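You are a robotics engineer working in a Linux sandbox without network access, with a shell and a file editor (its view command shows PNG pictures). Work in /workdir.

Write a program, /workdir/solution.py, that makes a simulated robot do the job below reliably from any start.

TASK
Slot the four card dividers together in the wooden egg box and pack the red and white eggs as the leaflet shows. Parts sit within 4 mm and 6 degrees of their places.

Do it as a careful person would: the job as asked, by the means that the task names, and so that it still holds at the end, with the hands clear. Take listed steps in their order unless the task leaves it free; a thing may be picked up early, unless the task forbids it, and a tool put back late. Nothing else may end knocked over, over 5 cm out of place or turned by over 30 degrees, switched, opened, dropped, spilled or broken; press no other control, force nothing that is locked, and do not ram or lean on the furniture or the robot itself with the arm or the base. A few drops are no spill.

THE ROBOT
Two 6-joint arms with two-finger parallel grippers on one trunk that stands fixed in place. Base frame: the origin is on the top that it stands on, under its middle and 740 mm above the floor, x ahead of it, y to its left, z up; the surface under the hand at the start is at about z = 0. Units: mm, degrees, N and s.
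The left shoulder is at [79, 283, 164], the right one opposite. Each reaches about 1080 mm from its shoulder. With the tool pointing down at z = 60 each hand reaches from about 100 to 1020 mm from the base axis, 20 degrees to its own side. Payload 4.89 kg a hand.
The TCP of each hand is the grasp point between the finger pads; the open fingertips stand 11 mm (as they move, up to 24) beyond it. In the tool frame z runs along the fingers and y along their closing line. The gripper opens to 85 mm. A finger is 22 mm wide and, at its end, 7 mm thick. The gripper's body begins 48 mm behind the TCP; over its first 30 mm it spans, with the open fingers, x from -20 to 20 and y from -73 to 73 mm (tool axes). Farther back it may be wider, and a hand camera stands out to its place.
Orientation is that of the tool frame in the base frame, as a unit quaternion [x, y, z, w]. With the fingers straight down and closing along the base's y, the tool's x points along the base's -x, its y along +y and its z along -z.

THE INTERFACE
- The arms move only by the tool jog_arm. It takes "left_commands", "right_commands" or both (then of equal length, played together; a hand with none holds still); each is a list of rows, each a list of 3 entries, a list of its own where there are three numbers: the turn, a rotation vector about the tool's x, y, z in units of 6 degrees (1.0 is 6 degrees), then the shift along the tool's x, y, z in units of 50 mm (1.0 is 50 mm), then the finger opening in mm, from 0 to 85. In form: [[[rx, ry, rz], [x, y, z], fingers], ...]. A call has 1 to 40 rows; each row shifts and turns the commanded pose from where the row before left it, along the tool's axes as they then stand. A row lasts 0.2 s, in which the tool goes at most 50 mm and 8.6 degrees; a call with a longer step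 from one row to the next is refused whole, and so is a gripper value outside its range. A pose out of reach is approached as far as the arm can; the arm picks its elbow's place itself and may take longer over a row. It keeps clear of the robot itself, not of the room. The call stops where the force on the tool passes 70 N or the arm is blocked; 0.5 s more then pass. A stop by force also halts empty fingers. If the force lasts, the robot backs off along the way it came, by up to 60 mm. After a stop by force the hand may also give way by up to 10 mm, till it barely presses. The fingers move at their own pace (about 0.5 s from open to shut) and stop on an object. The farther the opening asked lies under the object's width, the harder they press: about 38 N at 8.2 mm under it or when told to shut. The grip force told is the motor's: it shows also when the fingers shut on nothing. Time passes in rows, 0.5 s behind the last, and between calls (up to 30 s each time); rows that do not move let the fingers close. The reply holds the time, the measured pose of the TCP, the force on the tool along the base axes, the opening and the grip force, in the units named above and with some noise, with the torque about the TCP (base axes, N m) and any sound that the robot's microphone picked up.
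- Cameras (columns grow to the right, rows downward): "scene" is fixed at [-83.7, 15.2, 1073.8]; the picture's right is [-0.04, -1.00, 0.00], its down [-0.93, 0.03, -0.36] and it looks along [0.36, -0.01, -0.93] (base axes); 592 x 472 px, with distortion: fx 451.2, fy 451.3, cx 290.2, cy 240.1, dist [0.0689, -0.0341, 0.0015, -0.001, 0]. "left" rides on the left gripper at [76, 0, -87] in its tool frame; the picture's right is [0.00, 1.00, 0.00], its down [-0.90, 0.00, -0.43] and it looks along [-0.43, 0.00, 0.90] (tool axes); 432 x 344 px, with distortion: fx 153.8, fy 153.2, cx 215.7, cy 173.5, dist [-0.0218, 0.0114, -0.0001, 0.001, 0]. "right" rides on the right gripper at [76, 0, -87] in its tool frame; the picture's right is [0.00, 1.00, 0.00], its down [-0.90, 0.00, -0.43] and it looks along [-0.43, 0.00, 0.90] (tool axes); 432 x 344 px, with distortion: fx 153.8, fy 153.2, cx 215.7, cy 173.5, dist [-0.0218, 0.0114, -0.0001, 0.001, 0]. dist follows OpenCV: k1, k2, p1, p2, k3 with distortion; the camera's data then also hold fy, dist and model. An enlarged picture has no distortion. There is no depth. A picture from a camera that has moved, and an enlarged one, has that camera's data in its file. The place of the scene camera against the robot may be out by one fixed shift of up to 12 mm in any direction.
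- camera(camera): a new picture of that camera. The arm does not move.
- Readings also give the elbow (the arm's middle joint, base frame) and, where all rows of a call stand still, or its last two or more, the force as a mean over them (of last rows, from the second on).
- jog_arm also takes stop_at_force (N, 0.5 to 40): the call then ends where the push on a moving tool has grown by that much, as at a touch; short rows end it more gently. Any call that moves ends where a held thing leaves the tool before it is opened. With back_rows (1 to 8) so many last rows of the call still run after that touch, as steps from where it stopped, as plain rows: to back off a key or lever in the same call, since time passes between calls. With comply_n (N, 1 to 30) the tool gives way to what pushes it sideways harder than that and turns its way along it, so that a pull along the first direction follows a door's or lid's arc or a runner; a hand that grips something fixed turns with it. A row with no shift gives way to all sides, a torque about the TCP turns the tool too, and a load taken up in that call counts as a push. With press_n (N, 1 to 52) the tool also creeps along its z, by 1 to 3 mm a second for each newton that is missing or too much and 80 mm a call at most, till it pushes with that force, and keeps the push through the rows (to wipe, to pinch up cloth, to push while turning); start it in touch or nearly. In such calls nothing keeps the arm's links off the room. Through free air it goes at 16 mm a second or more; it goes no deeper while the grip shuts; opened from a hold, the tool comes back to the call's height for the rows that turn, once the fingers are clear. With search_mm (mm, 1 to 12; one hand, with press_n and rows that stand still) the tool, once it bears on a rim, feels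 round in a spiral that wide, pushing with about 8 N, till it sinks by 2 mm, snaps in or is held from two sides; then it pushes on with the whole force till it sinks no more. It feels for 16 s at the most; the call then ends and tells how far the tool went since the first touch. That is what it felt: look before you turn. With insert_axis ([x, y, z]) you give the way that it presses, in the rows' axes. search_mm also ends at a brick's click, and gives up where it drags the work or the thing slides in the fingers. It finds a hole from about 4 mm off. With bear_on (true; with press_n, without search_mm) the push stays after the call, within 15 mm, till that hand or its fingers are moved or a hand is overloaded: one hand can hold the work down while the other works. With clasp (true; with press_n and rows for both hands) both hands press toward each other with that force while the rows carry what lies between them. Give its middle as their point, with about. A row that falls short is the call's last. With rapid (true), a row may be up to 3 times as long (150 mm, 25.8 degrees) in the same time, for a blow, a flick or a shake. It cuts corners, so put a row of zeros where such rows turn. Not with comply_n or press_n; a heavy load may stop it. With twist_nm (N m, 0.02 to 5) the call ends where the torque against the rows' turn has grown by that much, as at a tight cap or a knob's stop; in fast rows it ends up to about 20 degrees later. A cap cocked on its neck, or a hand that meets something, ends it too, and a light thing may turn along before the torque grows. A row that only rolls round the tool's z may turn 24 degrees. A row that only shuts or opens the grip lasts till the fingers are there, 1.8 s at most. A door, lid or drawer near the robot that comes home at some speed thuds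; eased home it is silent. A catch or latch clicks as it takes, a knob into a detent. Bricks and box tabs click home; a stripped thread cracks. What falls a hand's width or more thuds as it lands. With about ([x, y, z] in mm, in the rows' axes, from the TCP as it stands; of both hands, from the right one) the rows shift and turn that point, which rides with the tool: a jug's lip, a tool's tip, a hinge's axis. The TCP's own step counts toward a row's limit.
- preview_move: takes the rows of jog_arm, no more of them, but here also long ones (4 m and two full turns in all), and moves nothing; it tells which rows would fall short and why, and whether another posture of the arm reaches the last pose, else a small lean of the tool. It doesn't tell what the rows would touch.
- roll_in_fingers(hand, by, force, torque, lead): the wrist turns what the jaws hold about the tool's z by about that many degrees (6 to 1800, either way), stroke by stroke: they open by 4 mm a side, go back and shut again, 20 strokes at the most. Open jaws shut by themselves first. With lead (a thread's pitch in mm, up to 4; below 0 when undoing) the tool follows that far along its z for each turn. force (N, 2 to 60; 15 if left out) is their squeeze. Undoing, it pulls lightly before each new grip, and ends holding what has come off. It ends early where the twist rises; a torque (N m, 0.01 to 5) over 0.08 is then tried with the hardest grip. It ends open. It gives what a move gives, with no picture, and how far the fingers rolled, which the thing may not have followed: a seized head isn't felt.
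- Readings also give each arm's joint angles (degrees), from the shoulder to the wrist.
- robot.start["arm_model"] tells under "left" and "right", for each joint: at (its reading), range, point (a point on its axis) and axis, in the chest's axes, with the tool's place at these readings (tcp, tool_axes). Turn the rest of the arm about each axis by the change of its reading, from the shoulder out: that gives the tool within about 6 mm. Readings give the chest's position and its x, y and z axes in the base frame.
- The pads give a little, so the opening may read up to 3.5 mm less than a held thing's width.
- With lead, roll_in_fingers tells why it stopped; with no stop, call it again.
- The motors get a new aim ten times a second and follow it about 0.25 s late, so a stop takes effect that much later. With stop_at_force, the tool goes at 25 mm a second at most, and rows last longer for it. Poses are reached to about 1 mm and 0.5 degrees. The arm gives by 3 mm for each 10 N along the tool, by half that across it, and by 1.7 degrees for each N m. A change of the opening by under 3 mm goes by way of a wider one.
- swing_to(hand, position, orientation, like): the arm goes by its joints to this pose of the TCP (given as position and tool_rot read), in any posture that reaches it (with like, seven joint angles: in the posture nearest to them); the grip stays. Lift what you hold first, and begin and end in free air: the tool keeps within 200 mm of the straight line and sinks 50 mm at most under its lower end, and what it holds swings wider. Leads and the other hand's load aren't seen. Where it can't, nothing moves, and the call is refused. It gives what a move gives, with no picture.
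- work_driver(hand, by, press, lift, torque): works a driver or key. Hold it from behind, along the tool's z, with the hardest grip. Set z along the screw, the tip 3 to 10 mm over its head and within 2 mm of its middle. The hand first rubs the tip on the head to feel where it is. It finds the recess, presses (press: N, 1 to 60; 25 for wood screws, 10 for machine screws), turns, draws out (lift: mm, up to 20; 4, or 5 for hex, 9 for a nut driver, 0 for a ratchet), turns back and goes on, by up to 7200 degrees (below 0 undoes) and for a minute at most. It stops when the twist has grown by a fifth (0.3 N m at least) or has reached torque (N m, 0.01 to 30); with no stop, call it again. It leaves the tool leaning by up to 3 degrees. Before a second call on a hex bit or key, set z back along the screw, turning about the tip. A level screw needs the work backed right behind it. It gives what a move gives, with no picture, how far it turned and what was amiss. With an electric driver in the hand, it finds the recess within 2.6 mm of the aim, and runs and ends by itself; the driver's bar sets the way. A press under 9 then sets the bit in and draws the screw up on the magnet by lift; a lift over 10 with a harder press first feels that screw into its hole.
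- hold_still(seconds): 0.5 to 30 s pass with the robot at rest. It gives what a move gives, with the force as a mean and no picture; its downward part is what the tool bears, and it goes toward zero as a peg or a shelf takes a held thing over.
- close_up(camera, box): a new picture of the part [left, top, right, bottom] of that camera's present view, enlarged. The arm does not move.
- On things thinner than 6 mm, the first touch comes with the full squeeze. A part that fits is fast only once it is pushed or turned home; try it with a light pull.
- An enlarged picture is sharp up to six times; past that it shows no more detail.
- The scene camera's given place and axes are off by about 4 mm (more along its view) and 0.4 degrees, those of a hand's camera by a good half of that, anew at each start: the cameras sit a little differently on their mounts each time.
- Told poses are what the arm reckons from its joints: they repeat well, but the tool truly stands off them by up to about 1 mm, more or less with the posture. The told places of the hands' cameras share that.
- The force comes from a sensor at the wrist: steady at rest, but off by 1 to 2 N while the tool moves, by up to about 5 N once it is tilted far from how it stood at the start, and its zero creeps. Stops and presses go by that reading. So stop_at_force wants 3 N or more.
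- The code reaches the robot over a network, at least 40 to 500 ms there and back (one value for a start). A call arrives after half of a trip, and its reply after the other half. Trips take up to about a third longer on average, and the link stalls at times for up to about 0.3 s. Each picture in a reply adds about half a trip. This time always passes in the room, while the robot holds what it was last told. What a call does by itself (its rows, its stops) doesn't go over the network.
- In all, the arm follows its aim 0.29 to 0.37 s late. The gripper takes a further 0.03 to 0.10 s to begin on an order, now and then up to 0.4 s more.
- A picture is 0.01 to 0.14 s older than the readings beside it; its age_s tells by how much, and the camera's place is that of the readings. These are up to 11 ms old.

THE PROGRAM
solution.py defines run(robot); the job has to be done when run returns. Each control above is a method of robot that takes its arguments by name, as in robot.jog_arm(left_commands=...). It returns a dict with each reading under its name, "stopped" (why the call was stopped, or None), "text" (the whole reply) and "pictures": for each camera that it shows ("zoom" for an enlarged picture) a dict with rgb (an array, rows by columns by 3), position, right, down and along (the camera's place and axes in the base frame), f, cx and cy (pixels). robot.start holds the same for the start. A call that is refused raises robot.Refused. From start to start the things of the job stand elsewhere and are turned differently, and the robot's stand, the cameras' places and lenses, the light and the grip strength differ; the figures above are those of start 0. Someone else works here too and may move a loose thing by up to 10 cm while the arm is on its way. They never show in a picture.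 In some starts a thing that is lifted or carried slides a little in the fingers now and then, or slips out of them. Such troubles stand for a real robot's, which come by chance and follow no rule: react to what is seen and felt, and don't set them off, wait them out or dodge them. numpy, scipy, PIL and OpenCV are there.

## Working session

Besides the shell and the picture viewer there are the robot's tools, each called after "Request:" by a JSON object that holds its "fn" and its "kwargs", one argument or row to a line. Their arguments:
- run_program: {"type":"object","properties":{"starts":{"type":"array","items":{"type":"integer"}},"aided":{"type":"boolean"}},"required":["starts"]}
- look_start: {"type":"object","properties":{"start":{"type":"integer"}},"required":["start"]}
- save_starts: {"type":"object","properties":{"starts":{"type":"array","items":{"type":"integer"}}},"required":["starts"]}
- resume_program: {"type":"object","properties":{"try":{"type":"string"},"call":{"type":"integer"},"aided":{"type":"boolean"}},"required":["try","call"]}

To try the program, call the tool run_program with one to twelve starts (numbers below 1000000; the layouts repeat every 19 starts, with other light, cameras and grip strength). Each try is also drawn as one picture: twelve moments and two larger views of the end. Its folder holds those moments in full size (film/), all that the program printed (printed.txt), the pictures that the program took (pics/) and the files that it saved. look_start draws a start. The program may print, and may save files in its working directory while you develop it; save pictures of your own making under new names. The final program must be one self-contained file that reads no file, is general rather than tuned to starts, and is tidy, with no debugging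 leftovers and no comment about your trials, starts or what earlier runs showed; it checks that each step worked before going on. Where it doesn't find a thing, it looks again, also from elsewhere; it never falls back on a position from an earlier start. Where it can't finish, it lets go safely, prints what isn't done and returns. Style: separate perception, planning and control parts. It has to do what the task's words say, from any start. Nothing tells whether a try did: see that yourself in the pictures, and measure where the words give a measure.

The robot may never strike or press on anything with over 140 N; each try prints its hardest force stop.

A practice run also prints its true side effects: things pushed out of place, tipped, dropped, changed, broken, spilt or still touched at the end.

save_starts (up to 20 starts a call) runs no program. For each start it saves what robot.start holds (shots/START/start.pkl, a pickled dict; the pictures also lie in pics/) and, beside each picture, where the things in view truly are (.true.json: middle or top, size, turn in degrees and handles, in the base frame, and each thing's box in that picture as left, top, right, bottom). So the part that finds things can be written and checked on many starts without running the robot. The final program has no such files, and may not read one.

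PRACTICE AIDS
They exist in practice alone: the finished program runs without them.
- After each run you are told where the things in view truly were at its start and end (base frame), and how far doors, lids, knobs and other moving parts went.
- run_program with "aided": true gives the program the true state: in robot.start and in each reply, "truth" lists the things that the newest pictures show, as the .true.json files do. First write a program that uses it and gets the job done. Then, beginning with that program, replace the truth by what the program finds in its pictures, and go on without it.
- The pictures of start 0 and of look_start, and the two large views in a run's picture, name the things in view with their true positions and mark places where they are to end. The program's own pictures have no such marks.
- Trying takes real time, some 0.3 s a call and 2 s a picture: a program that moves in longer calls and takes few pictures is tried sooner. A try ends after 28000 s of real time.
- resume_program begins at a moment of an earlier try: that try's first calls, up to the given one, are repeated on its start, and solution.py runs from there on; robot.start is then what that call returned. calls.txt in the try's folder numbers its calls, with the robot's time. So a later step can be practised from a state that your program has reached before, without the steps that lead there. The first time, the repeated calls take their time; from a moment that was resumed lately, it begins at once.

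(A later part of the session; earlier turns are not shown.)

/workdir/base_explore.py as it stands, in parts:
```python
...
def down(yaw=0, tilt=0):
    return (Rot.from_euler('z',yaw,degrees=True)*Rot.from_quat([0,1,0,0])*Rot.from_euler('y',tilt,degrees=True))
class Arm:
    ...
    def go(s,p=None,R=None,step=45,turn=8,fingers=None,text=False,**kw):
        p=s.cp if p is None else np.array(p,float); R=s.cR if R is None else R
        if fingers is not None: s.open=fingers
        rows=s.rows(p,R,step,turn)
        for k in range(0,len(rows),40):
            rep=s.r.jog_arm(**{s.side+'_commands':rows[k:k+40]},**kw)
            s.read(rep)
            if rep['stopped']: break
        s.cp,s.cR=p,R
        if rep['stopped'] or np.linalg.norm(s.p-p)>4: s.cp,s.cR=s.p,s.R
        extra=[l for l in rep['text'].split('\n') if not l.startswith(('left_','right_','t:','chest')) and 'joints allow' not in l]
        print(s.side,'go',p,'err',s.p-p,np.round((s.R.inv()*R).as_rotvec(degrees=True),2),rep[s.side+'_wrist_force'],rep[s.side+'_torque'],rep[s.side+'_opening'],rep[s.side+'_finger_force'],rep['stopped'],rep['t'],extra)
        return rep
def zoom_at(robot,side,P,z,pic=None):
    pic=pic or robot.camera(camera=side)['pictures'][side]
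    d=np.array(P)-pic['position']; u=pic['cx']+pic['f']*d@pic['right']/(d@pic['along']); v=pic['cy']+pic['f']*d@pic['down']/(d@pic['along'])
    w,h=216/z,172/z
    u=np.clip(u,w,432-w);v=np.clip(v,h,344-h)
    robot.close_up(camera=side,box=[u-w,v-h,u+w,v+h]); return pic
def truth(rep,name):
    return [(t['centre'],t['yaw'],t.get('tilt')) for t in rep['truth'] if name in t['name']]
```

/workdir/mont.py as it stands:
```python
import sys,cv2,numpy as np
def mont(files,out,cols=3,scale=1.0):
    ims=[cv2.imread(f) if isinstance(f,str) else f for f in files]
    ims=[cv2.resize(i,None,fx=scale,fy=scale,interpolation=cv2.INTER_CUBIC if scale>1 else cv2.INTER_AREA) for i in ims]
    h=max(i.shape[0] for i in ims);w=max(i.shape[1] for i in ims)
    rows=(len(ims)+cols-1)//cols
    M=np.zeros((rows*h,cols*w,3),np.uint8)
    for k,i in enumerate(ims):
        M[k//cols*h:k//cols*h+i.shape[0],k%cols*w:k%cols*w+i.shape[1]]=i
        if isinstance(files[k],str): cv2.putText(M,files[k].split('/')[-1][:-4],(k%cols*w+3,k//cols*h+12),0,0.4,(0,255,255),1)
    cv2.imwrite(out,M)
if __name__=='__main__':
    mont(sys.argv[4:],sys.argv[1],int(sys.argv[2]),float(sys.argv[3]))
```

Request:
{"fn": "run_program", "kwargs": {
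  "starts": [1,4,6,11,12,16,18],
  "aided": true
}}

```text
start 1: the program ran to its end; ended at 16 s after 13 calls; force stops 0; side effects: none; picture: runs/007_start1/film.png
truly, at the start (base frame, mm): wooden egg box middle [252.0, 40.0, 21.0], turned -90.0 degrees; card divider middle [187.0, 287.0, 22.0], turned -75.0 degrees; card divider middle [227.0, 297.0, 22.0], turned -75.0 degrees; card divider middle [268.0, 308.0, 22.0], turned -75.0 degrees; card divider middle [309.0, 319.0, 22.0], turned -75.0 degrees; red salted egg middle [422.0, 24.0, 29.0], turned -2.0 degrees; red salted egg middle [106.0, -142.0, 29.0], turned -134.0 degrees; red salted egg middle [44.0, -258.0, 23.0], turned -9.0 degrees; red salted egg middle [413.0, -132.0, 29.0], turned -127.0 degrees; red salted egg middle [449.0, -243.0, 29.0], turned 93.0 degrees; white boiled egg middle [103.0, -214.0, 29.0], turned 8.0 degrees; white boiled egg middle [118.0, 11.0, 29.0], turned -31.0 degrees; white boiled egg middle [431.0, -204.0, 21.0], turned -89.0 degrees; white boiled egg middle [338.0, -84.0, 29.0], turned -93.0 degrees; egg leaflet middle [567.0, 67.0, 133.0], turned -89.0 degrees; pulp egg tray middle [262.0, -205.0, 8.0], turned -90.0 degrees
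truly, at the end (base frame, mm): wooden egg box middle [252.0, 40.0, 21.0], turned -90.0 degrees; card divider middle [187.0, 287.0, 22.0], turned -75.0 degrees; card divider middle [227.0, 297.0, 22.0], turned -75.0 degrees; card divider middle [268.0, 308.0, 22.0], turned -75.0 degrees; card divider middle [309.0, 319.0, 22.0], turned -75.0 degrees; red salted egg middle [422.0, 24.0, 29.0], turned -2.0 degrees; red salted egg middle [106.0, -142.0, 29.0], turned -134.0 degrees; red salted egg middle [44.0, -258.0, 23.0], turned -9.0 degrees; red salted egg middle [413.0, -132.0, 29.0], turned -127.0 degrees; red salted egg middle [449.0, -243.0, 29.0], turned 93.0 degrees; white boiled egg middle [103.0, -214.0, 29.0], turned 8.0 degrees; white boiled egg middle [118.0, 11.0, 29.0], turned -31.0 degrees; white boiled egg middle [431.0, -204.0, 21.0], turned -89.0 degrees; white boiled egg middle [338.0, -84.0, 29.0], turned -93.0 degrees; pulp egg tray middle [262.0, -205.0, 8.0], turned -90.0 degrees; egg leaflet middle [567.0, 67.0, 133.0], turned -89.0 degrees

start 4: the program ran to its end; ended at 20 s after 13 calls; force stops 0; side effects: none; picture: runs/007_start4/film.png
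truly, at the start (base frame, mm): wooden egg box middle [355.0, 93.0, 21.0], turned -111.0 degrees; card divider middle [233.0, 338.0, 22.0], turned -91.0 degrees; card divider middle [275.0, 337.0, 22.0], turned -91.0 degrees; card divider middle [317.0, 336.0, 22.0], turned -91.0 degrees; card divider middle [359.0, 336.0, 22.0], turned -91.0 degrees; red salted egg middle [143.0, 127.0, 29.0], turned 68.0 degrees; red salted egg middle [119.0, 38.0, 29.0], turned -118.0 degrees; red salted egg middle [136.0, -289.0, 29.0], turned 112.0 degrees; red salted egg middle [113.0, -94.0, 29.0], turned -116.0 degrees; red salted egg middle [451.0, -107.0, 29.0], turned -134.0 degrees; white boiled egg middle [144.0, -176.0, 29.0], turned 138.0 degrees; white boiled egg middle [280.0, -290.0, 29.0], turned -52.0 degrees; white boiled egg middle [344.0, -111.0, 33.0], turned -111.0 degrees; white boiled egg middle [460.0, -259.0, 29.0], turned -17.0 degrees; egg leaflet middle [612.0, 18.0, 133.0], turned -86.0 degrees; pulp egg tray middle [312.0, -155.0, 8.0], turned -90.0 degrees
truly, at the end (base frame, mm): wooden egg box middle [355.0, 93.0, 21.0], turned -111.0 degrees; card divider middle [233.0, 338.0, 22.0], turned -91.0 degrees; card divider middle [275.0, 337.0, 22.0], turned -91.0 degrees; card divider middle [317.0, 336.0, 22.0], turned -91.0 degrees; card divider middle [359.0, 336.0, 22.0], turned -91.0 degrees; red salted egg middle [143.0, 127.0, 29.0], turned 68.0 degrees; red salted egg middle [119.0, 38.0, 29.0], turned -118.0 degrees; red salted egg middle [136.0, -289.0, 29.0], turned 112.0 degrees; red salted egg middle [113.0, -94.0, 29.0], turned -116.0 degrees; red salted egg middle [451.0, -107.0, 29.0], turned -134.0 degrees; white boiled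 egg middle [144.0, -176.0, 29.0], turned 138.0 degrees; white boiled egg middle [280.0, -290.0, 29.0], turned -52.0 degrees; white boiled egg middle [344.0, -111.0, 33.0], turned -111.0 degrees; white boiled egg middle [460.0, -259.0, 29.0], turned -17.0 degrees; pulp egg tray middle [312.0, -155.0, 8.0], turned -90.0 degrees; yellow t-shirt middle [343.0, -437.0, 32.0], its own corners (two of the hem, then the upper outer ends) [[347.0, -516.0, 1.0], [339.0, -444.0, 1.0], [441.0, -388.0, 1.0], [266.0, -492.0, 1.0]], the middle of its top edge [365.0, -353.0, 5.0], 21% lying open

start 6: the program ran to its end; ended at 20 s after 13 calls; force stops 0; side effects: none; picture: runs/007_start6/film.png
truly, at the start (base frame, mm): wooden egg box middle [333.0, 68.0, 21.0], turned 172.0 degrees; card divider middle [189.0, 275.0, 22.0], turned -90.0 degrees; card divider middle [231.0, 275.0, 22.0], turned -90.0 degrees; card divider middle [273.0, 275.0, 22.0], turned -90.0 degrees; card divider middle [315.0, 275.0, 22.0], turned -90.0 degrees; red salted egg middle [59.0, -200.0, 20.0], turned -162.0 degrees; red salted egg middle [218.0, -389.0, 21.0], turned 128.0 degrees; red salted egg middle [72.0, -127.0, 29.0], turned -114.0 degrees; red salted egg middle [102.0, -23.0, 29.0], turned 16.0 degrees; red salted egg middle [302.0, -73.0, 29.0], turned -103.0 degrees; white boiled egg middle [308.0, -356.0, 29.0], turned 170.0 degrees; white boiled egg middle [115.0, -246.0, 20.0], turned -5.0 degrees; white boiled egg middle [435.0, -225.0, 29.0], turned -17.0 degrees; white boiled egg middle [417.0, -106.0, 29.0], turned -41.0 degrees; egg leaflet middle [569.0, 36.0, 133.0], turned -90.0 degrees
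truly, at the end (base frame, mm): wooden egg box middle [333.0, 68.0, 21.0], turned 172.0 degrees; card divider middle [189.0, 275.0, 22.0], turned -90.0 degrees; card divider middle [231.0, 275.0, 22.0], turned -90.0 degrees; card divider middle [273.0, 275.0, 22.0], turned -90.0 degrees; card divider middle [315.0, 275.0, 22.0], turned -90.0 degrees; red salted egg middle [59.0, -200.0, 20.0], turned -162.0 degrees; red salted egg middle [218.0, -389.0, 21.0], turned 128.0 degrees; red salted egg middle [72.0, -127.0, 29.0], turned -114.0 degrees; red salted egg middle [102.0, -23.0, 29.0], turned 16.0 degrees; red salted egg middle [302.0, -73.0, 29.0], turned -103.0 degrees; white boiled egg middle [308.0, -356.0, 29.0], turned 170.0 degrees; white boiled egg middle [115.0, -246.0, 20.0], turned -5.0 degrees; white boiled egg middle [435.0, -225.0, 29.0], turned -17.0 degrees; white boiled egg middle [417.0, -106.0, 29.0], turned -41.0 degrees; pulp egg tray middle [262.0, -205.0, 8.0], turned -90.0 degrees; egg leaflet middle [569.0, 36.0, 133.0], turned -90.0 degrees

start 11: the program ran to its end; ended at 20 s after 13 calls; force stops 0; side effects: none; picture: runs/007_start11/film.png
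truly, at the start (base frame, mm): wooden egg box middle [301.0, 102.0, 21.0], turned -87.0 degrees; card divider middle [241.0, 340.0, 22.0], turned -97.0 degrees; card divider middle [282.0, 335.0, 22.0], turned -97.0 degrees; card divider middle [324.0, 330.0, 22.0], turned -97.0 degrees; card divider middle [366.0, 324.0, 22.0], turned -97.0 degrees; red salted egg middle [154.0, -152.0, 29.0], turned 112.0 degrees; red salted egg middle [248.0, -137.0, 33.0], turned 91.0 degrees; red salted egg middle [463.0, -70.0, 20.0], turned 98.0 degrees; red salted egg middle [123.0, -13.0, 29.0], turned 14.0 degrees; red salted egg middle [126.0, 162.0, 29.0], turned -95.0 degrees; white boiled egg middle [184.0, -278.0, 29.0], turned -4.0 degrees; white boiled egg middle [313.0, -287.0, 29.0], turned -76.0 degrees; white boiled egg middle [387.0, -300.0, 29.0], turned 174.0 degrees; white boiled egg middle [526.0, -263.0, 29.0], turned -111.0 degrees; egg leaflet middle [598.0, 36.0, 133.0], turned -92.0 degrees; pulp egg tray middle [318.0, -135.0, 8.0], turned -89.0 degrees
truly, at the end (base frame, mm): wooden egg box middle [301.0, 102.0, 21.0], turned -87.0 degrees; card divider middle [241.0, 340.0, 22.0], turned -97.0 degrees; card divider middle [282.0, 335.0, 22.0], turned -97.0 degrees; card divider middle [324.0, 330.0, 22.0], turned -97.0 degrees; card divider middle [366.0, 324.0, 22.0], turned -97.0 degrees; red salted egg middle [154.0, -152.0, 29.0], turned 112.0 degrees; red salted egg middle [248.0, -137.0, 33.0], turned 91.0 degrees; red salted egg middle [463.0, -70.0, 20.0], turned 98.0 degrees; red salted egg middle [123.0, -13.0, 29.0], turned 14.0 degrees; red salted egg middle [126.0, 162.0, 29.0], turned -95.0 degrees; white boiled egg middle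 [184.0, -278.0, 29.0], turned -4.0 degrees; white boiled egg middle [313.0, -287.0, 29.0], turned -76.0 degrees; white boiled egg middle [387.0, -300.0, 29.0], turned 174.0 degrees; white boiled egg middle [526.0, -263.0, 29.0], turned -111.0 degrees; pulp egg tray middle [318.0, -135.0, 8.0], turned -89.0 degrees; egg leaflet middle [598.0, 36.0, 133.0], turned -92.0 degrees

start 12: the program ran to its end; ended at 17 s after 13 calls; force stops 0; side effects: none; picture: runs/007_start12/film.png
truly, at the start (base frame, mm): wooden egg box middle [302.0, 90.0, 21.0], turned -90.0 degrees; card divider middle [244.0, 317.0, 22.0], turned -76.0 degrees; card divider middle [285.0, 327.0, 22.0], turned -76.0 degrees; card divider middle [326.0, 337.0, 22.0], turned -76.0 degrees; card divider middle [367.0, 346.0, 22.0], turned -76.0 degrees; red salted egg middle [171.0, -78.0, 29.0], turned -21.0 degrees; red salted egg middle [246.0, -326.0, 29.0], turned -94.0 degrees; red salted egg middle [164.0, 35.0, 29.0], turned 53.0 degrees; red salted egg middle [481.0, -219.0, 21.0], turned 73.0 degrees; red salted egg middle [418.0, -11.0, 20.0], turned -179.0 degrees; white boiled egg middle [540.0, -136.0, 29.0], turned -36.0 degrees; white boiled egg middle [447.0, 28.0, 29.0], turned 82.0 degrees; white boiled egg middle [162.0, -148.0, 29.0], turned 83.0 degrees; white boiled egg middle [563.0, -293.0, 29.0], turned -26.0 degrees; egg leaflet middle [608.0, 189.0, 133.0], turned -94.0 degrees; pulp egg tray middle [312.0, -155.0, 8.0], turned -90.0 degrees
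truly, at the end (base frame, mm): wooden egg box middle [302.0, 90.0, 21.0], turned -90.0 degrees; card divider middle [244.0, 317.0, 22.0], turned -76.0 degrees; card divider middle [285.0, 327.0, 22.0], turned -76.0 degrees; card divider middle [326.0, 337.0, 22.0], turned -76.0 degrees; card divider middle [367.0, 346.0, 22.0], turned -76.0 degrees; red salted egg middle [171.0, -78.0, 29.0], turned -21.0 degrees; red salted egg middle [246.0, -326.0, 29.0], turned -94.0 degrees; red salted egg middle [164.0, 35.0, 29.0], turned 53.0 degrees; red salted egg middle [481.0, -219.0, 21.0], turned 73.0 degrees; red salted egg middle [418.0, -11.0, 20.0], turned -179.0 degrees; white boiled egg middle [540.0, -136.0, 29.0], turned -36.0 degrees; white boiled egg middle [447.0, 28.0, 29.0], turned 82.0 degrees; white boiled egg middle [162.0, -148.0, 29.0], turned 83.0 degrees; white boiled egg middle [563.0, -293.0, 29.0], turned -26.0 degrees; pulp egg tray middle [312.0, -155.0, 8.0], turned -90.0 degrees; yellow t-shirt middle [343.0, -437.0, 32.0], its own corners (two of the hem, then the upper outer ends) [[347.0, -516.0, 1.0], [339.0, -444.0, 1.0], [441.0, -388.0, 1.0], [266.0, -492.0, 1.0]], the middle of its top edge [365.0, -353.0, 5.0], 21% lying open

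start 16: the program ran to its end; ended at 15 s after 13 calls; force stops 0; side effects: none; picture: runs/007_start16/film.png
truly, at the start (base frame, mm): wooden egg box middle [281.0, 28.0, 21.0], turned -90.0 degrees; card divider middle [187.0, 275.0, 22.0], turned -90.0 degrees; card divider middle [229.0, 275.0, 22.0], turned -90.0 degrees; card divider middle [271.0, 275.0, 22.0], turned -90.0 degrees; card divider middle [313.0, 275.0, 22.0], turned -90.0 degrees; red salted egg middle [401.0, -194.0, 29.0], turned 66.0 degrees; red salted egg middle [401.0, -300.0, 29.0], turned 114.0 degrees; red salted egg middle [226.0, -387.0, 29.0], turned -124.0 degrees; red salted egg middle [126.0, -134.0, 29.0], turned 151.0 degrees; red salted egg middle [418.0, -1.0, 29.0], turned 67.0 degrees; white boiled egg middle [82.0, -278.0, 29.0], turned 69.0 degrees; white boiled egg middle [89.0, 16.0, 29.0], turned -141.0 degrees; white boiled egg middle [330.0, -134.0, 33.0], turned -92.0 degrees; white boiled egg middle [332.0, -275.0, 33.0], turned 90.0 degrees; egg leaflet middle [566.0, 64.0, 133.0], turned -88.0 degrees
truly, at the end (base frame, mm): wooden egg box middle [281.0, 28.0, 21.0], turned -90.0 degrees; card divider middle [187.0, 275.0, 22.0], turned -90.0 degrees; card divider middle [229.0, 275.0, 22.0], turned -90.0 degrees; card divider middle [271.0, 275.0, 22.0], turned -90.0 degrees; card divider middle [313.0, 275.0, 22.0], turned -90.0 degrees; red salted egg middle [401.0, -194.0, 29.0], turned 66.0 degrees; red salted egg middle [401.0, -300.0, 29.0], turned 114.0 degrees; red salted egg middle [226.0, -387.0, 29.0], turned -124.0 degrees; red salted egg middle [126.0, -134.0, 29.0], turned 151.0 degrees; red salted egg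 middle [418.0, -1.0, 29.0], turned 67.0 degrees; white boiled egg middle [82.0, -278.0, 29.0], turned 69.0 degrees; white boiled egg middle [89.0, 16.0, 29.0], turned -141.0 degrees; white boiled egg middle [330.0, -134.0, 33.0], turned -92.0 degrees; white boiled egg middle [332.0, -275.0, 33.0], turned 90.0 degrees; pulp egg tray middle [262.0, -205.0, 8.0], turned -90.0 degrees; egg leaflet middle [566.0, 64.0, 133.0], turned -88.0 degrees

start 18: the program ran to its end; ended at 16 s after 13 calls; force stops 0; side effects: none; picture: runs/007_start18/film.png
truly, at the start (base frame, mm): wooden egg box middle [315.0, 16.0, 21.0], turned -89.0 degrees; card divider middle [239.0, 225.0, 22.0], turned -90.0 degrees; card divider middle [281.0, 225.0, 22.0], turned -90.0 degrees; card divider middle [323.0, 225.0, 22.0], turned -90.0 degrees; card divider middle [365.0, 225.0, 22.0], turned -90.0 degrees; red salted egg middle [152.0, 40.0, 29.0], turned 155.0 degrees; red salted egg middle [357.0, -224.0, 33.0], turned 95.0 degrees; red salted egg middle [145.0, -301.0, 29.0], turned -145.0 degrees; red salted egg middle [219.0, -425.0, 29.0], turned -78.0 degrees; red salted egg middle [124.0, -129.0, 29.0], turned 157.0 degrees; white boiled egg middle [447.0, -254.0, 29.0], turned 30.0 degrees; white boiled egg middle [430.0, -138.0, 29.0], turned -75.0 degrees; white boiled egg middle [352.0, -150.0, 33.0], turned -142.0 degrees; white boiled egg middle [147.0, -211.0, 20.0], turned -86.0 degrees; egg leaflet middle [620.0, -47.0, 133.0], turned -91.0 degrees; yellow t-shirt middle [343.0, -537.0, 32.0], its own corners (two of the hem, then the upper outer ends) [[348.0, -616.0, 1.0], [339.0, -544.0, 1.0], [441.0, -487.0, 1.0], [266.0, -592.0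, 1.0]], the middle of its top edge [365.0, -453.0, 5.0], 21% lying open
truly, at the end (base frame, mm): wooden egg box middle [315.0, 16.0, 21.0], turned -89.0 degrees; card divider middle [239.0, 225.0, 22.0], turned -90.0 degrees; card divider middle [281.0, 225.0, 22.0], turned -90.0 degrees; card divider middle [323.0, 225.0, 22.0], turned -90.0 degrees; card divider middle [365.0, 225.0, 22.0], turned -90.0 degrees; red salted egg middle [152.0, 40.0, 29.0], turned 155.0 degrees; red salted egg middle [357.0, -224.0, 33.0], turned 95.0 degrees; red salted egg middle [145.0, -301.0, 29.0], turned -145.0 degrees; red salted egg middle [219.0, -425.0, 29.0], turned -78.0 degrees; red salted egg middle [124.0, -129.0, 29.0], turned 157.0 degrees; white boiled egg middle [447.0, -254.0, 29.0], turned 30.0 degrees; white boiled egg middle [430.0, -138.0, 29.0], turned -75.0 degrees; white boiled egg middle [352.0, -150.0, 33.0], turned -142.0 degrees; white boiled egg middle [147.0, -211.0, 20.0], turned -86.0 degrees; pulp egg tray middle [312.0, -255.0, 8.0], turned -90.0 degrees; divider block middle [302.0, 225.0, 8.0], turned -90.0 degrees
```

```bash
cd /workdir; ls runs/006_start0 runs/006_start0/pics; cat runs/006_start0/truth.json | head -c 300; python3 mont.py tmp/a.png 3 1 $(ls runs/006_start0/pics/*.png | tail -6) $(ls runs/006_start15/pics/*.png | tail -6)
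```

```text
runs/006_start0:
calls.txt
film
film.png
pics
printed.txt
solution.py
truth.json

runs/006_start0/pics:
000_left.json
000_left.png
000_right.json
000_right.png
000_scene.json
000_scene.png
006_left.json
006_left.png
007_zoom.json
007_zoom.png
008_right.json
008_right.png
009_zoom.json
009_zoom.png
013_right.json
013_right.png
015_right.json
015_right.png
[]
```

View /workdir/tmp/a.png

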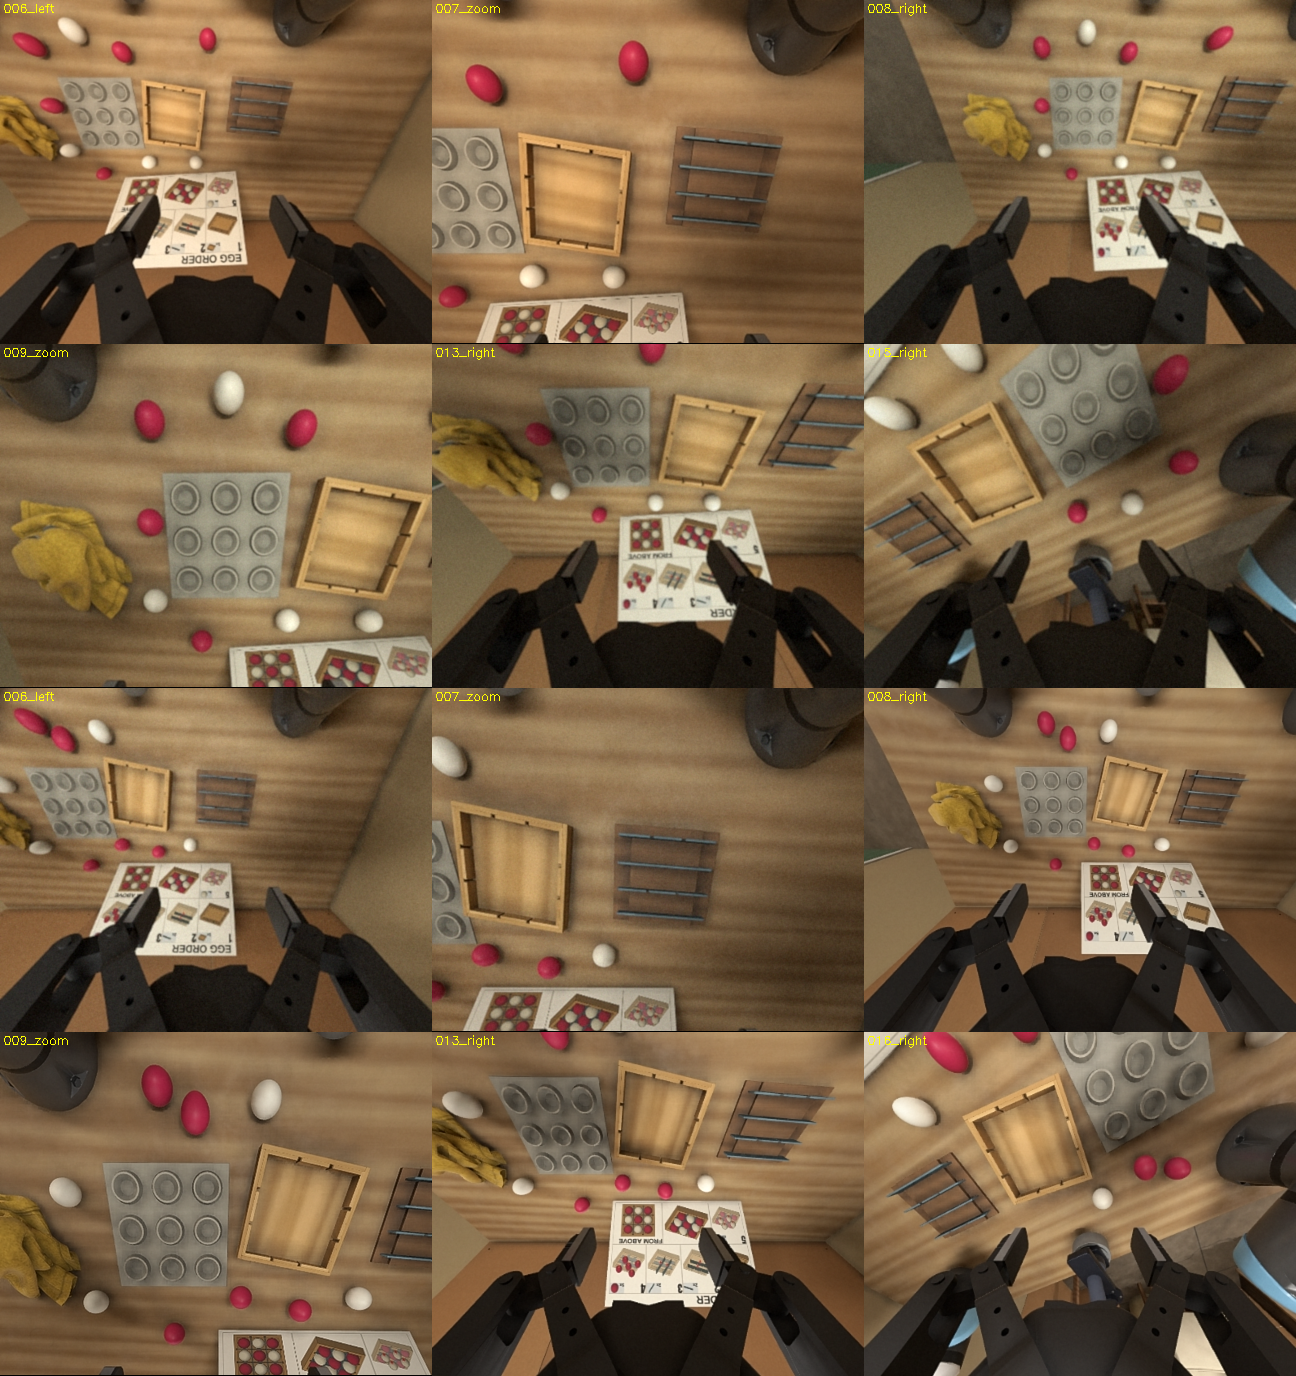

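```bash
cd /workdir; sed -i "s/,rep\['stopped'\],rep\['t'\],extra)/,rep['t'],[e[:110] for e in extra])/" base_explore.py; cat base_explore.py > solution.py; cat >> solution.py <<'EOF'
def run(robot):
    L=Arm(robot,'left'); R=Arm(robot,'right')
    L.go([400,300,350],down(0)); R.go([400,-330,350],down(0))
    jobs=[((325.7,336.8),(302+27,90),-90,0),((244.2,316.5),(302-27,90),-90,-15),((366.5,346.5),(302,90+27),0,0),((285,326.7),(302,90-27),0,0)]
    for k,(src,dst,yaw,tilt) in enumerate(jobs):
        Rg=down(-76,-tilt); z=Rg.apply([0,0,1])
        g=np.array([*src,22.])-24.5*z+[0,0,2 if tilt else 0]
        L.go(g+[0,0,70],Rg,fingers=20)
        L.go(g,step=10)
        L.go(fingers=0)
        L.go(g+[0,0,60],step=10)
        if k==0:
            pic=zoom_at(robot,'left',g+[0,0,60]+Rg.apply([60,0,10]),3)
            L.go([300,100,160],down(0,0))
            R.go([300,-200,300],down(90,0))
            R.go([300,-20,170],down(90,-64.5))
            pic=zoom_at(robot,'right',[300,100,140],3)
            zoom_at(robot,'right',[350,100,135],6,pic)
            R.go([400,-330,350],down(0))
        Rg=down(yaw,-tilt); z=Rg.apply([0,0,1])
        g=np.array([*dst,27.])-24.5*z+[0,0,2 if tilt else 0]
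        L.go(g+[0,0,50],Rg)
        L.go(g+[0,0,33],Rg)
        pic=zoom_at(robot,'left',np.array([*dst,42])+down(yaw).apply([70,0,0]),4)
        for h in (27,22,16,10,4):
            if L.go(g+[0,0,h],step=2,stop_at_force=8)['stopped']: break
        L.go(g+[0,0,-5],step=1,stop_at_force=8)
        L.go(fingers=16)
        L.go(g+[0,0,70])
        print(truth(robot.camera(camera='left'),'divider'))
    L.go([330,90,120],down(0,0),fingers=85)
    robot.close_up(camera='left',box=[108,40,324,212])
    L.go([400,450,350],down(0))
    for src,dst,w,zt in (((540,-136),(302,90),36,29),((563,-293),(302+53,90-53),38,32),((171,-78),(302-53,90-53),30,35)):
        R.go([*src,130],down(0),fingers=62)
        R.go([*src,zt+22.5],step=15)
        R.go(fingers=w)
        R.go([*src,130],step=15)
        zoom_at(robot,'right',R.p+[0,0,-25],3)
        print(truth(robot.camera(camera='right'),'ed egg'))
        R.go([*dst,130],down(45))
        R.go([*dst,zt+22.5+13+5],step=15)
        R.go([*dst,zt+22.5+13-5],step=1,stop_at_force=3)
        R.go(fingers=50)
        R.go([*dst,130],step=15)
    R.go([330,90,140],down(0,0),fingers=85)
    rep=robot.close_up(camera='right',box=[108,40,324,212])
    print(truth(rep,'ed egg'))
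EOF
```

```text
(no output)
```

Request:
{"fn": "run_program", "kwargs": {
  "starts": [12],
  "aided": true
}}

```text
start 12: the program ran to its end; ended at 177 s after 120 calls; force stops 0; side effects: none; picture: runs/008_start12/film.png
truly, at the start (base frame, mm): wooden egg box middle [302.0, 90.0, 21.0], turned -90.0 degrees; card divider middle [244.0, 317.0, 22.0], turned -76.0 degrees; card divider middle [285.0, 327.0, 22.0], turned -76.0 degrees; card divider middle [326.0, 337.0, 22.0], turned -76.0 degrees; card divider middle [367.0, 346.0, 22.0], turned -76.0 degrees; red salted egg middle [171.0, -78.0, 29.0], turned -21.0 degrees; red salted egg middle [246.0, -326.0, 29.0], turned -94.0 degrees; red salted egg middle [164.0, 35.0, 29.0], turned 53.0 degrees; red salted egg middle [481.0, -219.0, 21.0], turned 73.0 degrees; red salted egg middle [418.0, -11.0, 20.0], turned -179.0 degrees; white boiled egg middle [540.0, -136.0, 29.0], turned -36.0 degrees; white boiled egg middle [447.0, 28.0, 29.0], turned 82.0 degrees; white boiled egg middle [162.0, -148.0, 29.0], turned 83.0 degrees; white boiled egg middle [563.0, -293.0, 29.0], turned -26.0 degrees; egg leaflet middle [608.0, 189.0, 133.0], turned -94.0 degrees; pulp egg tray middle [312.0, -155.0, 8.0], turned -90.0 degrees
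truly, at the end (base frame, mm): wooden egg box middle [302.0, 90.0, 21.0], turned -90.0 degrees; card divider middle [277.0, 90.0, 28.0], turned -90.0 degrees; card divider middle [303.0, 64.0, 28.0], turned 0.0 degrees; card divider middle [329.0, 90.0, 28.0], turned -90.0 degrees; card divider middle [302.0, 116.0, 28.0], turned 0.0 degrees; red salted egg middle [249.0, 36.0, 43.0], turned 24.0 degrees; red salted egg middle [246.0, -326.0, 29.0], turned -94.0 degrees; red salted egg middle [164.0, 35.0, 29.0], turned 53.0 degrees; red salted egg middle [481.0, -219.0, 21.0], turned 73.0 degrees; red salted egg middle [418.0, -11.0, 20.0], turned -179.0 degrees; white boiled egg middle [301.0, 89.0, 43.0], turned 9.0 degrees; white boiled egg middle [447.0, 28.0, 29.0], turned 82.0 degrees; white boiled egg middle [162.0, -148.0, 29.0], turned 83.0 degrees; white boiled egg middle [354.0, 36.0, 43.0], turned 19.0 degrees; divider block middle [305.0, 332.0, 8.0], turned -76.0 degrees; pulp egg tray middle [312.0, -155.0, 8.0], turned -90.0 degrees
 go [355.   37.   72.5] err [ 0.1 -0.2 -0.4] [0.11 0.04 0.13] [-0.6, 0.3, 0.3] [-0.04, -0.08, 0.01] 41.5 16.5 152.9 []
right go [355.   37.   62.5] err [ 0.  -0.1  5.5] [0.11 0.04 0.13] [0.0, 0.2, 1.3] [-0.01, -0.01, 0.02] 41.5 16.9 154.9 ['stopped in row 7 (right hand): the force on the tool changed by as much as was asked; the commanded pose now l']
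right go [355.   36.9  68. ] err [ 0.  -0.1 -0.1] [0. 0. 0.] [-0.2, -0.1, 1.1] [0.01, -0.02, 0.02] 49.6 0.0 156.1 []
right go [355.  37. 130.] err [-0.4 -0.8  0.3] [0. 0. 0.] [-0.1, -0.2, 0.6] [0.03, 0.0, -0.01] 49.6 0.1 157.9 []
right go [171. -78. 130.] err [-0.2 -0.4 -0.4] [0.11 0.11 0.11] [-0.2, 0.8, 0.9] [-0.1, -0.01, 0.0] 61.6 0.0 160.2 []
right go [171.  -78.   57.5] err [ 0.  -1.2 -0.6] [0.11 0.23 0.11] [-0.6, 0.1, 1.3] [-0.01, -0.07, 0.02] 61.6 0.1 162.0 []
right go [171.  -78.   57.5] err [ 0.  -1.3 -0.3] [0.11 0.23 0.11] [-0.4, 0.5, 2.2] [-0.09, -0.05, 0.01] 39.1 34.8 163.2 []
right go [171. -78. 130.] err [-0.4 -0.9 -0.5] [0.11 0.23 0.11] [-0.3, 0.1, 0.1] [-0.01, -0.03, 0.0] 39.1 34.1 165.1 []
[([170.0, -79.0, 101.0], -21.0, 1), ([246.0, -326.0, 29.0], -94.0, 0), ([164.0, 35.0, 29.0], 53.0, 0), ([481.0, -219.0, 21.0], 73.0, 115), ([418.0, -11.0, 20.0], -179.0, 91), ([301.0, 89.0, 43.0], 9.0, 0), ([447.0, 28.0, 29.0], 82.0, 0), ([162.0, -148.0, 29.0], 83.0, 0), ([354.0, 36.0, 43.0], 19.0, 0)]
right go [249.  37. 130.] err [-0.4 -0.6 -0.5] [0.11 0.04 0.18] [-0.7, 0.1, 0.1] [-0.03, -0.09, 0.01] 39.1 34.4 168.0 []
right go [249.   37.   75.5] err [-0.2 -0.3  0.1] [0.06 0.15 0.03] [-0.5, -0.2, 0.2] [0.02, -0.06, 0.03] 39.1 34.2 169.7 []
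right go [249.   37.   65.5] err [-0.3 -0.2  5.6] [0.06 0.15 0.03] [-0.5, 0.6, 1.4] [-0.08, -0.06, 0.02] 39.1 33.8 171.8 ['stopped in row 7 (right hand): the force on the tool changed by as much as was asked; the commanded pose now l']
right go [248.7  36.8  71.1] err [0. 0. 0.] [0. 0. 0.] [-0.9, 0.3, 1.6] [-0.03, -0.11, 0.02] 49.6 0.0 173.0 []
right go [249.  37. 130.] err [-0.4 -0.6  0.2] [0. 0. 0.] [-0.3, 0.2, 0.5] [-0.03, -0.04, -0.01] 49.6 0.0 174.7 []
right go [330.  90. 140.] err [-0.6 -0.3  0.1] [0.   0.34 0.  ] [-0.6, 0.3, 1.0] [-0.04, -0.07, 0.0] 85.2 0.1 176.7 []
[([249.0, 36.0, 43.0], 24.0, 0), ([246.0, -326.0, 29.0], -94.0, 0), ([164.0, 35.0, 29.0], 53.0, 0), ([481.0, -219.0, 21.0], 73.0, 115), ([418.0, -11.0, 20.0], -179.0, 91), ([301.0, 89.0, 43.0], 9.0, 0), ([447.0, 28.0, 29.0], 82.0, 0), ([162.0, -148.0, 29.0], 83.0, 0), ([354.0, 36.0, 43.0], 19.0, 0)]
```

```bash
cd /workdir; d=$(ls -d runs/* | tail -1); cut -c1-220 $d/printed.txt | sed 's/  */ /g' | head -70; python3 mont.py tmp/a.png 4 0.85 $(ls $d/pics/*zoom*.png)
```

```text
left go [400. 300. 350.] err [-0.1 0.3 -0.8] [0. 0.23 0. ] [0.2, 0.1, -0.2] [-0.01, 0.05, 0.0] 85.2 0.1 1.7 []
right go [ 400. -330. 350.] err [ 0. 0.4 -0.2] [0.34 0.11 0.11] [0.2, 0.0, 1.1] [0.01, 0.06, 0.01] 85.2 0.0 3.6 []
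left go [325.7 336.8 116.5] err [-0.1 -0.2 -0.2] [-0.14 -0.18 -0.1 ] [0.1, 0.5, -0.1] [-0.08, 0.02, 0.02] 20.4 0.1 6.4 []
left go [325.7 336.8 46.5] err [ 0.5 -0.2 -0.7] [-0.21 -0.27 0.13] [-0.1, 0.1, 0.1] [-0.02, -0.01, 0.02] 20.4 0.1 8.6 []
left go [325.7 336.8 46.5] err [-0.9 -0.1 -0.6] [-0.12 -0.34 -0.03] [0.2, 0.2, -0.7] [-0.03, -0.05, -0.01] 2.9 37.2 9.9 []
left go [325.7 336.8 106.5] err [-0.7 0. -0.6] [-0.21 -0.27 -0.03] [0.3, 0.6, -1.0] [-0.08, 0.04, 0.0] 2.9 37.3 11.9 []
left go [300. 100. 160.] err [-1.1 0.3 -0.8] [-0.11 -0.23 -0.23] [0.6, 0.1, -1.0] [-0.02, 0.1, 0.0] 2.9 37.5 15.3 []
right go [ 300. -200. 300.] err [-0.5 0.3 -0.4] [-0.32 0. -0.16] [-0.1, 0.0, 0.2] [0.01, -0.03, 0.02] 85.2 0.2 18.6 []
right go [300. -20. 170.] err [-0.1 -0.5 -0.8] [ 0.05 -0.27 -0.22] [-0.8, -2.2, -1.3] [0.39, -0.06, -0.08] 85.2 0.1 21.2 []
right go [ 400. -330. 350.] err [-0.8 -0.1 -0.3] [0.11 0.23 0.11] [-0.5, 0.0, 0.3] [-0.01, -0.06, -0.01] 85.2 0.1 25.8 []
left go [329. 90. 101.5] err [ 0.3 0.4 -1.1] [ 0.16 0. -0.08] [0.0, 0.6, -0.5] [-0.09, 0.01, 0.02] 2.9 38.0 29.0 []
left go [329. 90. 84.5] err [ 0.1 0.5 -1.1] [ 0.16 0. -0.08] [0.1, 0.2, -0.5] [-0.04, 0.03, 0.01] 2.9 37.4 30.1 []
left go [329. 90. 78.5] err [-0.6 0.5 -0.5] [ 0. -0.16 -0. ] [-1.2, 0.0, 0.9] [0.0, 0.02, 0.06] 2.9 38.2 32.0 []
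left go [329. 90. 73.5] err [-0.4 0.7 -0.5] [ 0.08 0.08 -0. ] [-0.8, 0.4, 0.0] [-0.08, 0.03, 0.01] 2.9 37.2 33.5 []
left go [329. 90. 67.5] err [-0.4 0.8 -0.9] [-0.16 -0. -0.16] [-3.0, 0.3, 0.9] [-0.06, 0.09, 0.03] 2.9 37.4 35.0 []
left go [329. 90. 61.5] err [-0.5 0.5 -1. ] [ 0.16 0. -0. ] [-0.4, -0.1, -0.3] [0.01, -0.05, 0.02] 2.9 37.8 36.4 []
left go [329. 90. 55.5] err [-0.3 0.4 -1.5] [ 0.16 0. -0. ] [0.3, 0.2, 0.1] [-0.05, 0.04, 0.02] 2.9 37.5 37.8 []
left go [329. 90. 46.5] err [-0.6 0.6 5.7] [ 0.08 -0.08 -0.08] [0.0, 0.2, 0.8] [0.03, -0.01, 0.0] 2.9 37.6 39.9 ['stopped in row 7 (left hand): the force on the tool changed by as much as was asked; the commanded p
left go [328.4 90.6 52.2] err [-0.1 0. 0. ] [ 0. -0. 0.08] [-0.1, 0.2, 0.2] [-0.04, 0.0, 0.01] 16.1 0.1 41.2 []
left go [329. 90. 121.5] err [-0.2 -0.1 -0.2] [0.08 0.08 0.08] [-0.2, 0.3, -0.2] [-0.04, -0.03, 0.0] 16.1 0.1 42.4 []
[([244.0, 317.0, 22.0], -76.0, 0), ([285.0, 327.0, 22.0], -76.0, 180), ([329.0, 90.0, 28.0], -90.0, 0), ([366.0, 347.0, 22.0], -76.0, 180), ([305.0, 332.0, 8.0], -76.0, 0)]
left go [245.73 310.35 117.67] err [ 0.27 -0.25 -0.67] [ 0.02 0.26 -0.07] [0.3, 0.9, 0.2] [-0.12, 0.05, 0.03] 19.9 0.0 44.8 []
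left go [245.73 310.35 47.67] err [ 0.17 -0.25 -0.37] [ 0.06 -0.06 -0.07] [0.0, 0.8, 0.0] [-0.11, 0.02, 0.03] 19.9 0.0 47.0 []
left go [245.73 310.35 47.67] err [ 0.07 -0.25 -0.37] [-0.1 0.08 -0.25] [-0.7, 0.5, 0.0] [-0.11, 0.04, -0.03] 2.9 37.6 48.3 []
left go [245.73 310.35 107.67] err [ 0.07 -0.15 -0.47] [-0.03 0.01 -0.08] [-0.5, 0.3, -0.8] [-0.02, -0.05, -0.02] 2.9 37.6 50.3 []
left go [275. 83.66 102.67] err [ 0.1 -0.06 -0.77] [0.14 0.05 0.18] [-0.1, 0.9, -0.4] [-0.12, 0.01, 0.0] 2.9 37.6 52.4 []
left go [275. 83.66 85.67] err [ 0.5 0.04 -0.57] [0.14 0.05 0.18] [0.0, 0.4, -0.7] [-0.02, -0.01, 0.02] 2.9 37.1 53.4 []
left go [275. 83.66 79.67] err [ 0.6 -0.16 -0.57] [0.14 0.05 0.18] [-0.4, 0.5, -0.1] [-0.05, -0.06, -0.01] 2.9 37.9 55.4 []
left go [275. 83.66 74.67] err [ 0.7 -0.06 0.13] [0.14 0.05 0.18] [-0.2, 0.5, -0.2] [-0.06, -0.05, 0.0] 2.9 37.8 56.8 []
left go [275. 83.66 68.67] err [ 0.8 -0.16 0.13] [0.14 0.05 0.18] [-0.1, 0.5, -0.2] [-0.08, 0.0, 0.01] 2.9 38.2 58.4 []
left go [275. 83.66 62.67] err [ 0.8 -0.36 -0.37] [0.14 0.05 0.18] [-0.6, 0.6, -0.2] [-0.07, -0.07, 0.0] 2.9 38.2 59.9 []
left go [275. 83.66 56.67] err [ 0.7 -0.16 -0.37] [0.14 0.05 0.18] [-0.1, 0.9, -0.4] [-0.1, -0.03, -0.01] 2.9 37.4 61.3 []
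left go [275. 83.66 47.67] err [ 1. -0.36 5.53] [0.14 0.05 0.18] [0.2, 0.2, 0.6] [-0.08, 0.01, 0.02] 2.9 37.8 63.6 ['stopped in row 8 (left hand): the force on the tool changed by as much as was asked; the command
left go [276. 83.3 53.2] err [0. 0. 0.] [0. 0. 0.] [-0.3, 0.6, -0.3] [-0.08, -0.03, 0.0] 16.1 0.0 64.8 []
left go [275. 83.66 122.67] err [-0.3 0.54 0.33] [-0.07 0.09 -0.09] [0.2, 1.0, -0.8] [-0.1, 0.04, -0.01] 16.1 0.0 66.0 []
[([276.0, 90.0, 28.0], -90.0, 0), ([285.0, 327.0, 22.0], -76.0, 180), ([329.0, 90.0, 28.0], -90.0, 0), ([366.0, 347.0, 22.0], -76.0, 180), ([305.0, 332.0, 8.0], -76.0, 0)]
left go [366.5 346.5 116.5] err [-0.4 -0.1 -0.4] [-0.43 0.19 0.06] [0.2, 0.0, -0.5] [-0.01, 0.01, -0.01] 19.9 0.1 68.6 []
left go [366.5 346.5 46.5] err [-0.2 0.3 -0.1] [-0.32 -0.04 0.13] [-0.4, -0.3, 0.0] [0.04, -0.05, 0.02] 19.9 0.0 70.9 []
left go [366.5 346.5 46.5] err [-0.2 0.2 0. ] [-0.16 -0.02 0.13] [-0.5, 0.0, 0.1] [0.0, -0.06, -0.01] 2.9 38.0 72.2 []
left go [366.5 346.5 106.5] err [-0.1 0.2 -0.7] [-0.16 -0.02 0.13] [-0.1, 0.2, -0.1] [-0.05, 0.0, -0.01] 2.9 37.6 74.2 []
left go [302. 117. 101.5] err [-0.9 -0.2 -0.2] [-0.11 -0.23 -0.34] [0.3, 0.0, -0.8] [0.0, 0.06, 0.0] 2.9 38.1 77.0 []
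left go [302. 117. 84.5] err [-0.7 -0.1 -0.1] [-0.11 -0.23 -0.34] [0.2, 0.4, -0.3] [-0.04, 0.04, 0.01] 2.9 37.2 78.0 []
left go [302. 117. 78.5] err [-0.4 -0.3 -0.6] [-0.11 -0.34 -0.34] [0.5, 0.2, 0.7] [-0.1, 0.12, 0.05] 2.9 37.4 80.0 []
left go [302. 117. 73.5] err [-0.5 -0.4 -0.3] [-0.11 -0.23 -0.34] [0.4, -0.2, 0.1] [-0.04, 0.06, 0.04] 2.9 37.4 81.5 []
left go [302. 117. 67.5] err [-0.5 -0.3 0. ] [-0.11 -0.34 -0.23] [-0.4, -0.8, -0.4] [-0.05, 0.0, 0.1] 2.9 37.1 82.9 []
left go [302. 117. 61.5] err [-0.1 -0.1 -0.3] [-0.23 -0.34 -0.23] [-0.1, -0.8, -0.3] [-0.06, 0.01, 0.09] 2.9 37.8 84.3 []
left go [302. 117. 55.5] err [-0.4 -0.5 -0.3] [-0.11 -0.23 -0.34] [0.1, 0.2, -0.5] [-0.11, 0.0, 0.05] 2.9 37.7 85.8 []
left go [302. 117. 46.5] err [-0.3 -0.3 5.9] [-0.11 0.11 -0.11] [0.2, 0.2, -0.1] [-0.1, 0.01, 0.04] 2.9 37.9 87.9 ['stopped in row 7 (left hand): the force on the tool changed by as much as was asked; the commanded 
left go [301.7 116.7 52.4] err [0.1 0. 0. ] [-0. -0.46 0. ] [0.1, 0.4, -0.6] [-0.06, 0.02, 0.02] 16.1 0.2 89.1 []
left go [302. 117. 121.5] err [-0.1 0.7 0.1] [-0. -0.46 0. ] [0.2, 0.6, -0.9] [-0.1, 0.04, -0.02] 16.1 0.0 90.5 []
[([276.0, 90.0, 28.0], -90.0, 0), ([285.0, 327.0, 22.0], -76.0, 180), ([329.0, 90.0, 28.0], -90.0, 0), ([302.0, 117.0, 28.0], 0.0, 180), ([305.0, 332.0, 8.0], -76.0, 0)]
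left go [285. 326.7 116.5] err [-0.2 -0.1 0.4] [-0.34 0.12 0.13] [-0.6, 0.1, 0.1] [0.0, -0.09, 0.0] 19.9 0.1 93.6 []
left go [285. 326.7 46.5] err [-0.9 0.7 0. ] [-0.32 -0.04 0.22] [-0.2, 0.0, -1.1] [0.0, -0.04, 0.01] 19.9 0.0 95.9 []
left go [285. 326.7 46.5] err [-0.8 0.6 0.2] [-0.32 -0.04 0.22] [0.2, 0.7, -0.5] [-0.1, -0.04, -0.02] 2.9 37.5 97.1 []
left go [285. 326.7 106.5] err [-0.7 0.4 0.1] [-0.32 -0.04 0.22] [0.0, 0.4, -0.4] [-0.07, 0.02, 0.0] 2.9 37.7 99.2 []
left go [302. 63. 101.5] err [-0.2 -0.2 -0.8] [ 0.11 -0.34 0.11] [0.4, 0.5, -0.5] [-0.08, 0.07, -0.01] 2.9 37.5 102.0 []
left go [302. 63. 84.5] err [ 0.1 1. -0.9] [ 0.11 -0.34 0. ] [-0.1, -0.2, -0.7] [0.03, 0.0, 0.01] 2.9 37.3 103.1 []
left go [302. 63. 78.5] err [ 0.3 0.9 -0.8] [ 0.11 -0.34 0. ] [-0.4, 0.0, -0.7] [-0.02, -0.05, 0.01] 2.9 37.5 105.1 []
left go [302. 63. 73.5] err [ 0.2 0.9 -0.8] [ 0.11 -0.34 0. ] [0.2, 0.0, -0.2] [-0.02, 0.03, 0.01] 2.9 38.3 106.5 []
left go [302. 63. 67.5] err [ 0.3 0.8 -0.9] [ 0.11 -0.34 0. ] [0.4, 0.4, -0.2] [-0.07, 0.06, 0.02] 2.9 38.0 107.9 []
left go [302. 63. 61.5] err [ 0.1 0.6 -0.1] [ 0.11 -0.34 0. ] [0.0, 0.0, -0.2] [0.0, 0.01, 0.01] 2.9 37.7 109.3 []
left go [302. 63. 55.5] err [ 0.2 0.8 -0.4] [ 0.11 -0.34 0. ] [0.6, -0.3, -0.2] [0.04, 0.08, 0.01] 2.9 37.9 110.7 []
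left go [302. 63. 46.5] err [0.3 0.7 6.3] [0.11 0.11 0. ] [-0.2, 0.0, 0.3] [0.01, -0.02, 0.0] 2.9 37.4 113.0 ['stopped in row 7 (left hand): the force on the tool changed by as much as was asked; the commanded pose 
left go [302.3 63.7 52.8] err [ 0.1 0. -0.1] [-0. -0.57 -0. ] [-0.5, 0.3, -0.4] [-0.05, -0.07, 0.01] 16.1 0.0 114.2 []
left go [302. 63. 121.5] err [ 0. -0.1 0.3] [-0.11 -0.57 -0. ] [0.2, 0.5, 0.1] [-0.07, 0.03, -0.01] 16.1 0.0 115.5 []
[([277.0, 90.0, 28.0], -90.0, 0), ([303.0, 64.0, 28.0], 0.0, 180), ([329.0, 90.0, 28.0], -90.0, 0), ([302.0, 116.0, 28.0], 0.0, 180), ([305.0, 332.0, 8.0], -76.0, 0)]
left go [330. 90. 120.] err [-0.3 0.1 -0.4] [ 0.11 -0.46 0. ] [0.0, 0.1, -0.2] [-0.03, 0.0, 0.0] 85.2 0.1 117.4 []
left go [400. 450. 350.] err [ 1. -0.8 -0.7] [-0.11 -0.34 0. ] [-0.1, 0.1, -0.6] [-0.01, -0.02, 0.0] 85.2 0.1 120.5 []
right go [ 540. -136. 130.] err [-0.4 0.1 -0.2] [-0.23 0.11 0.23] [-0.8, 0.1, 0.9] [-0.03, -0.11, 0.01] 61.9 0.1 123.1 []
right go [ 540. -136. 51.5] err [ 0.2 -0.2 0.2] [-0.11 0.23 0.23] [0.0, 0.1, 1.1] [-0.01, 0.01, 0.03] 61.9 0.1 125.3 []
```

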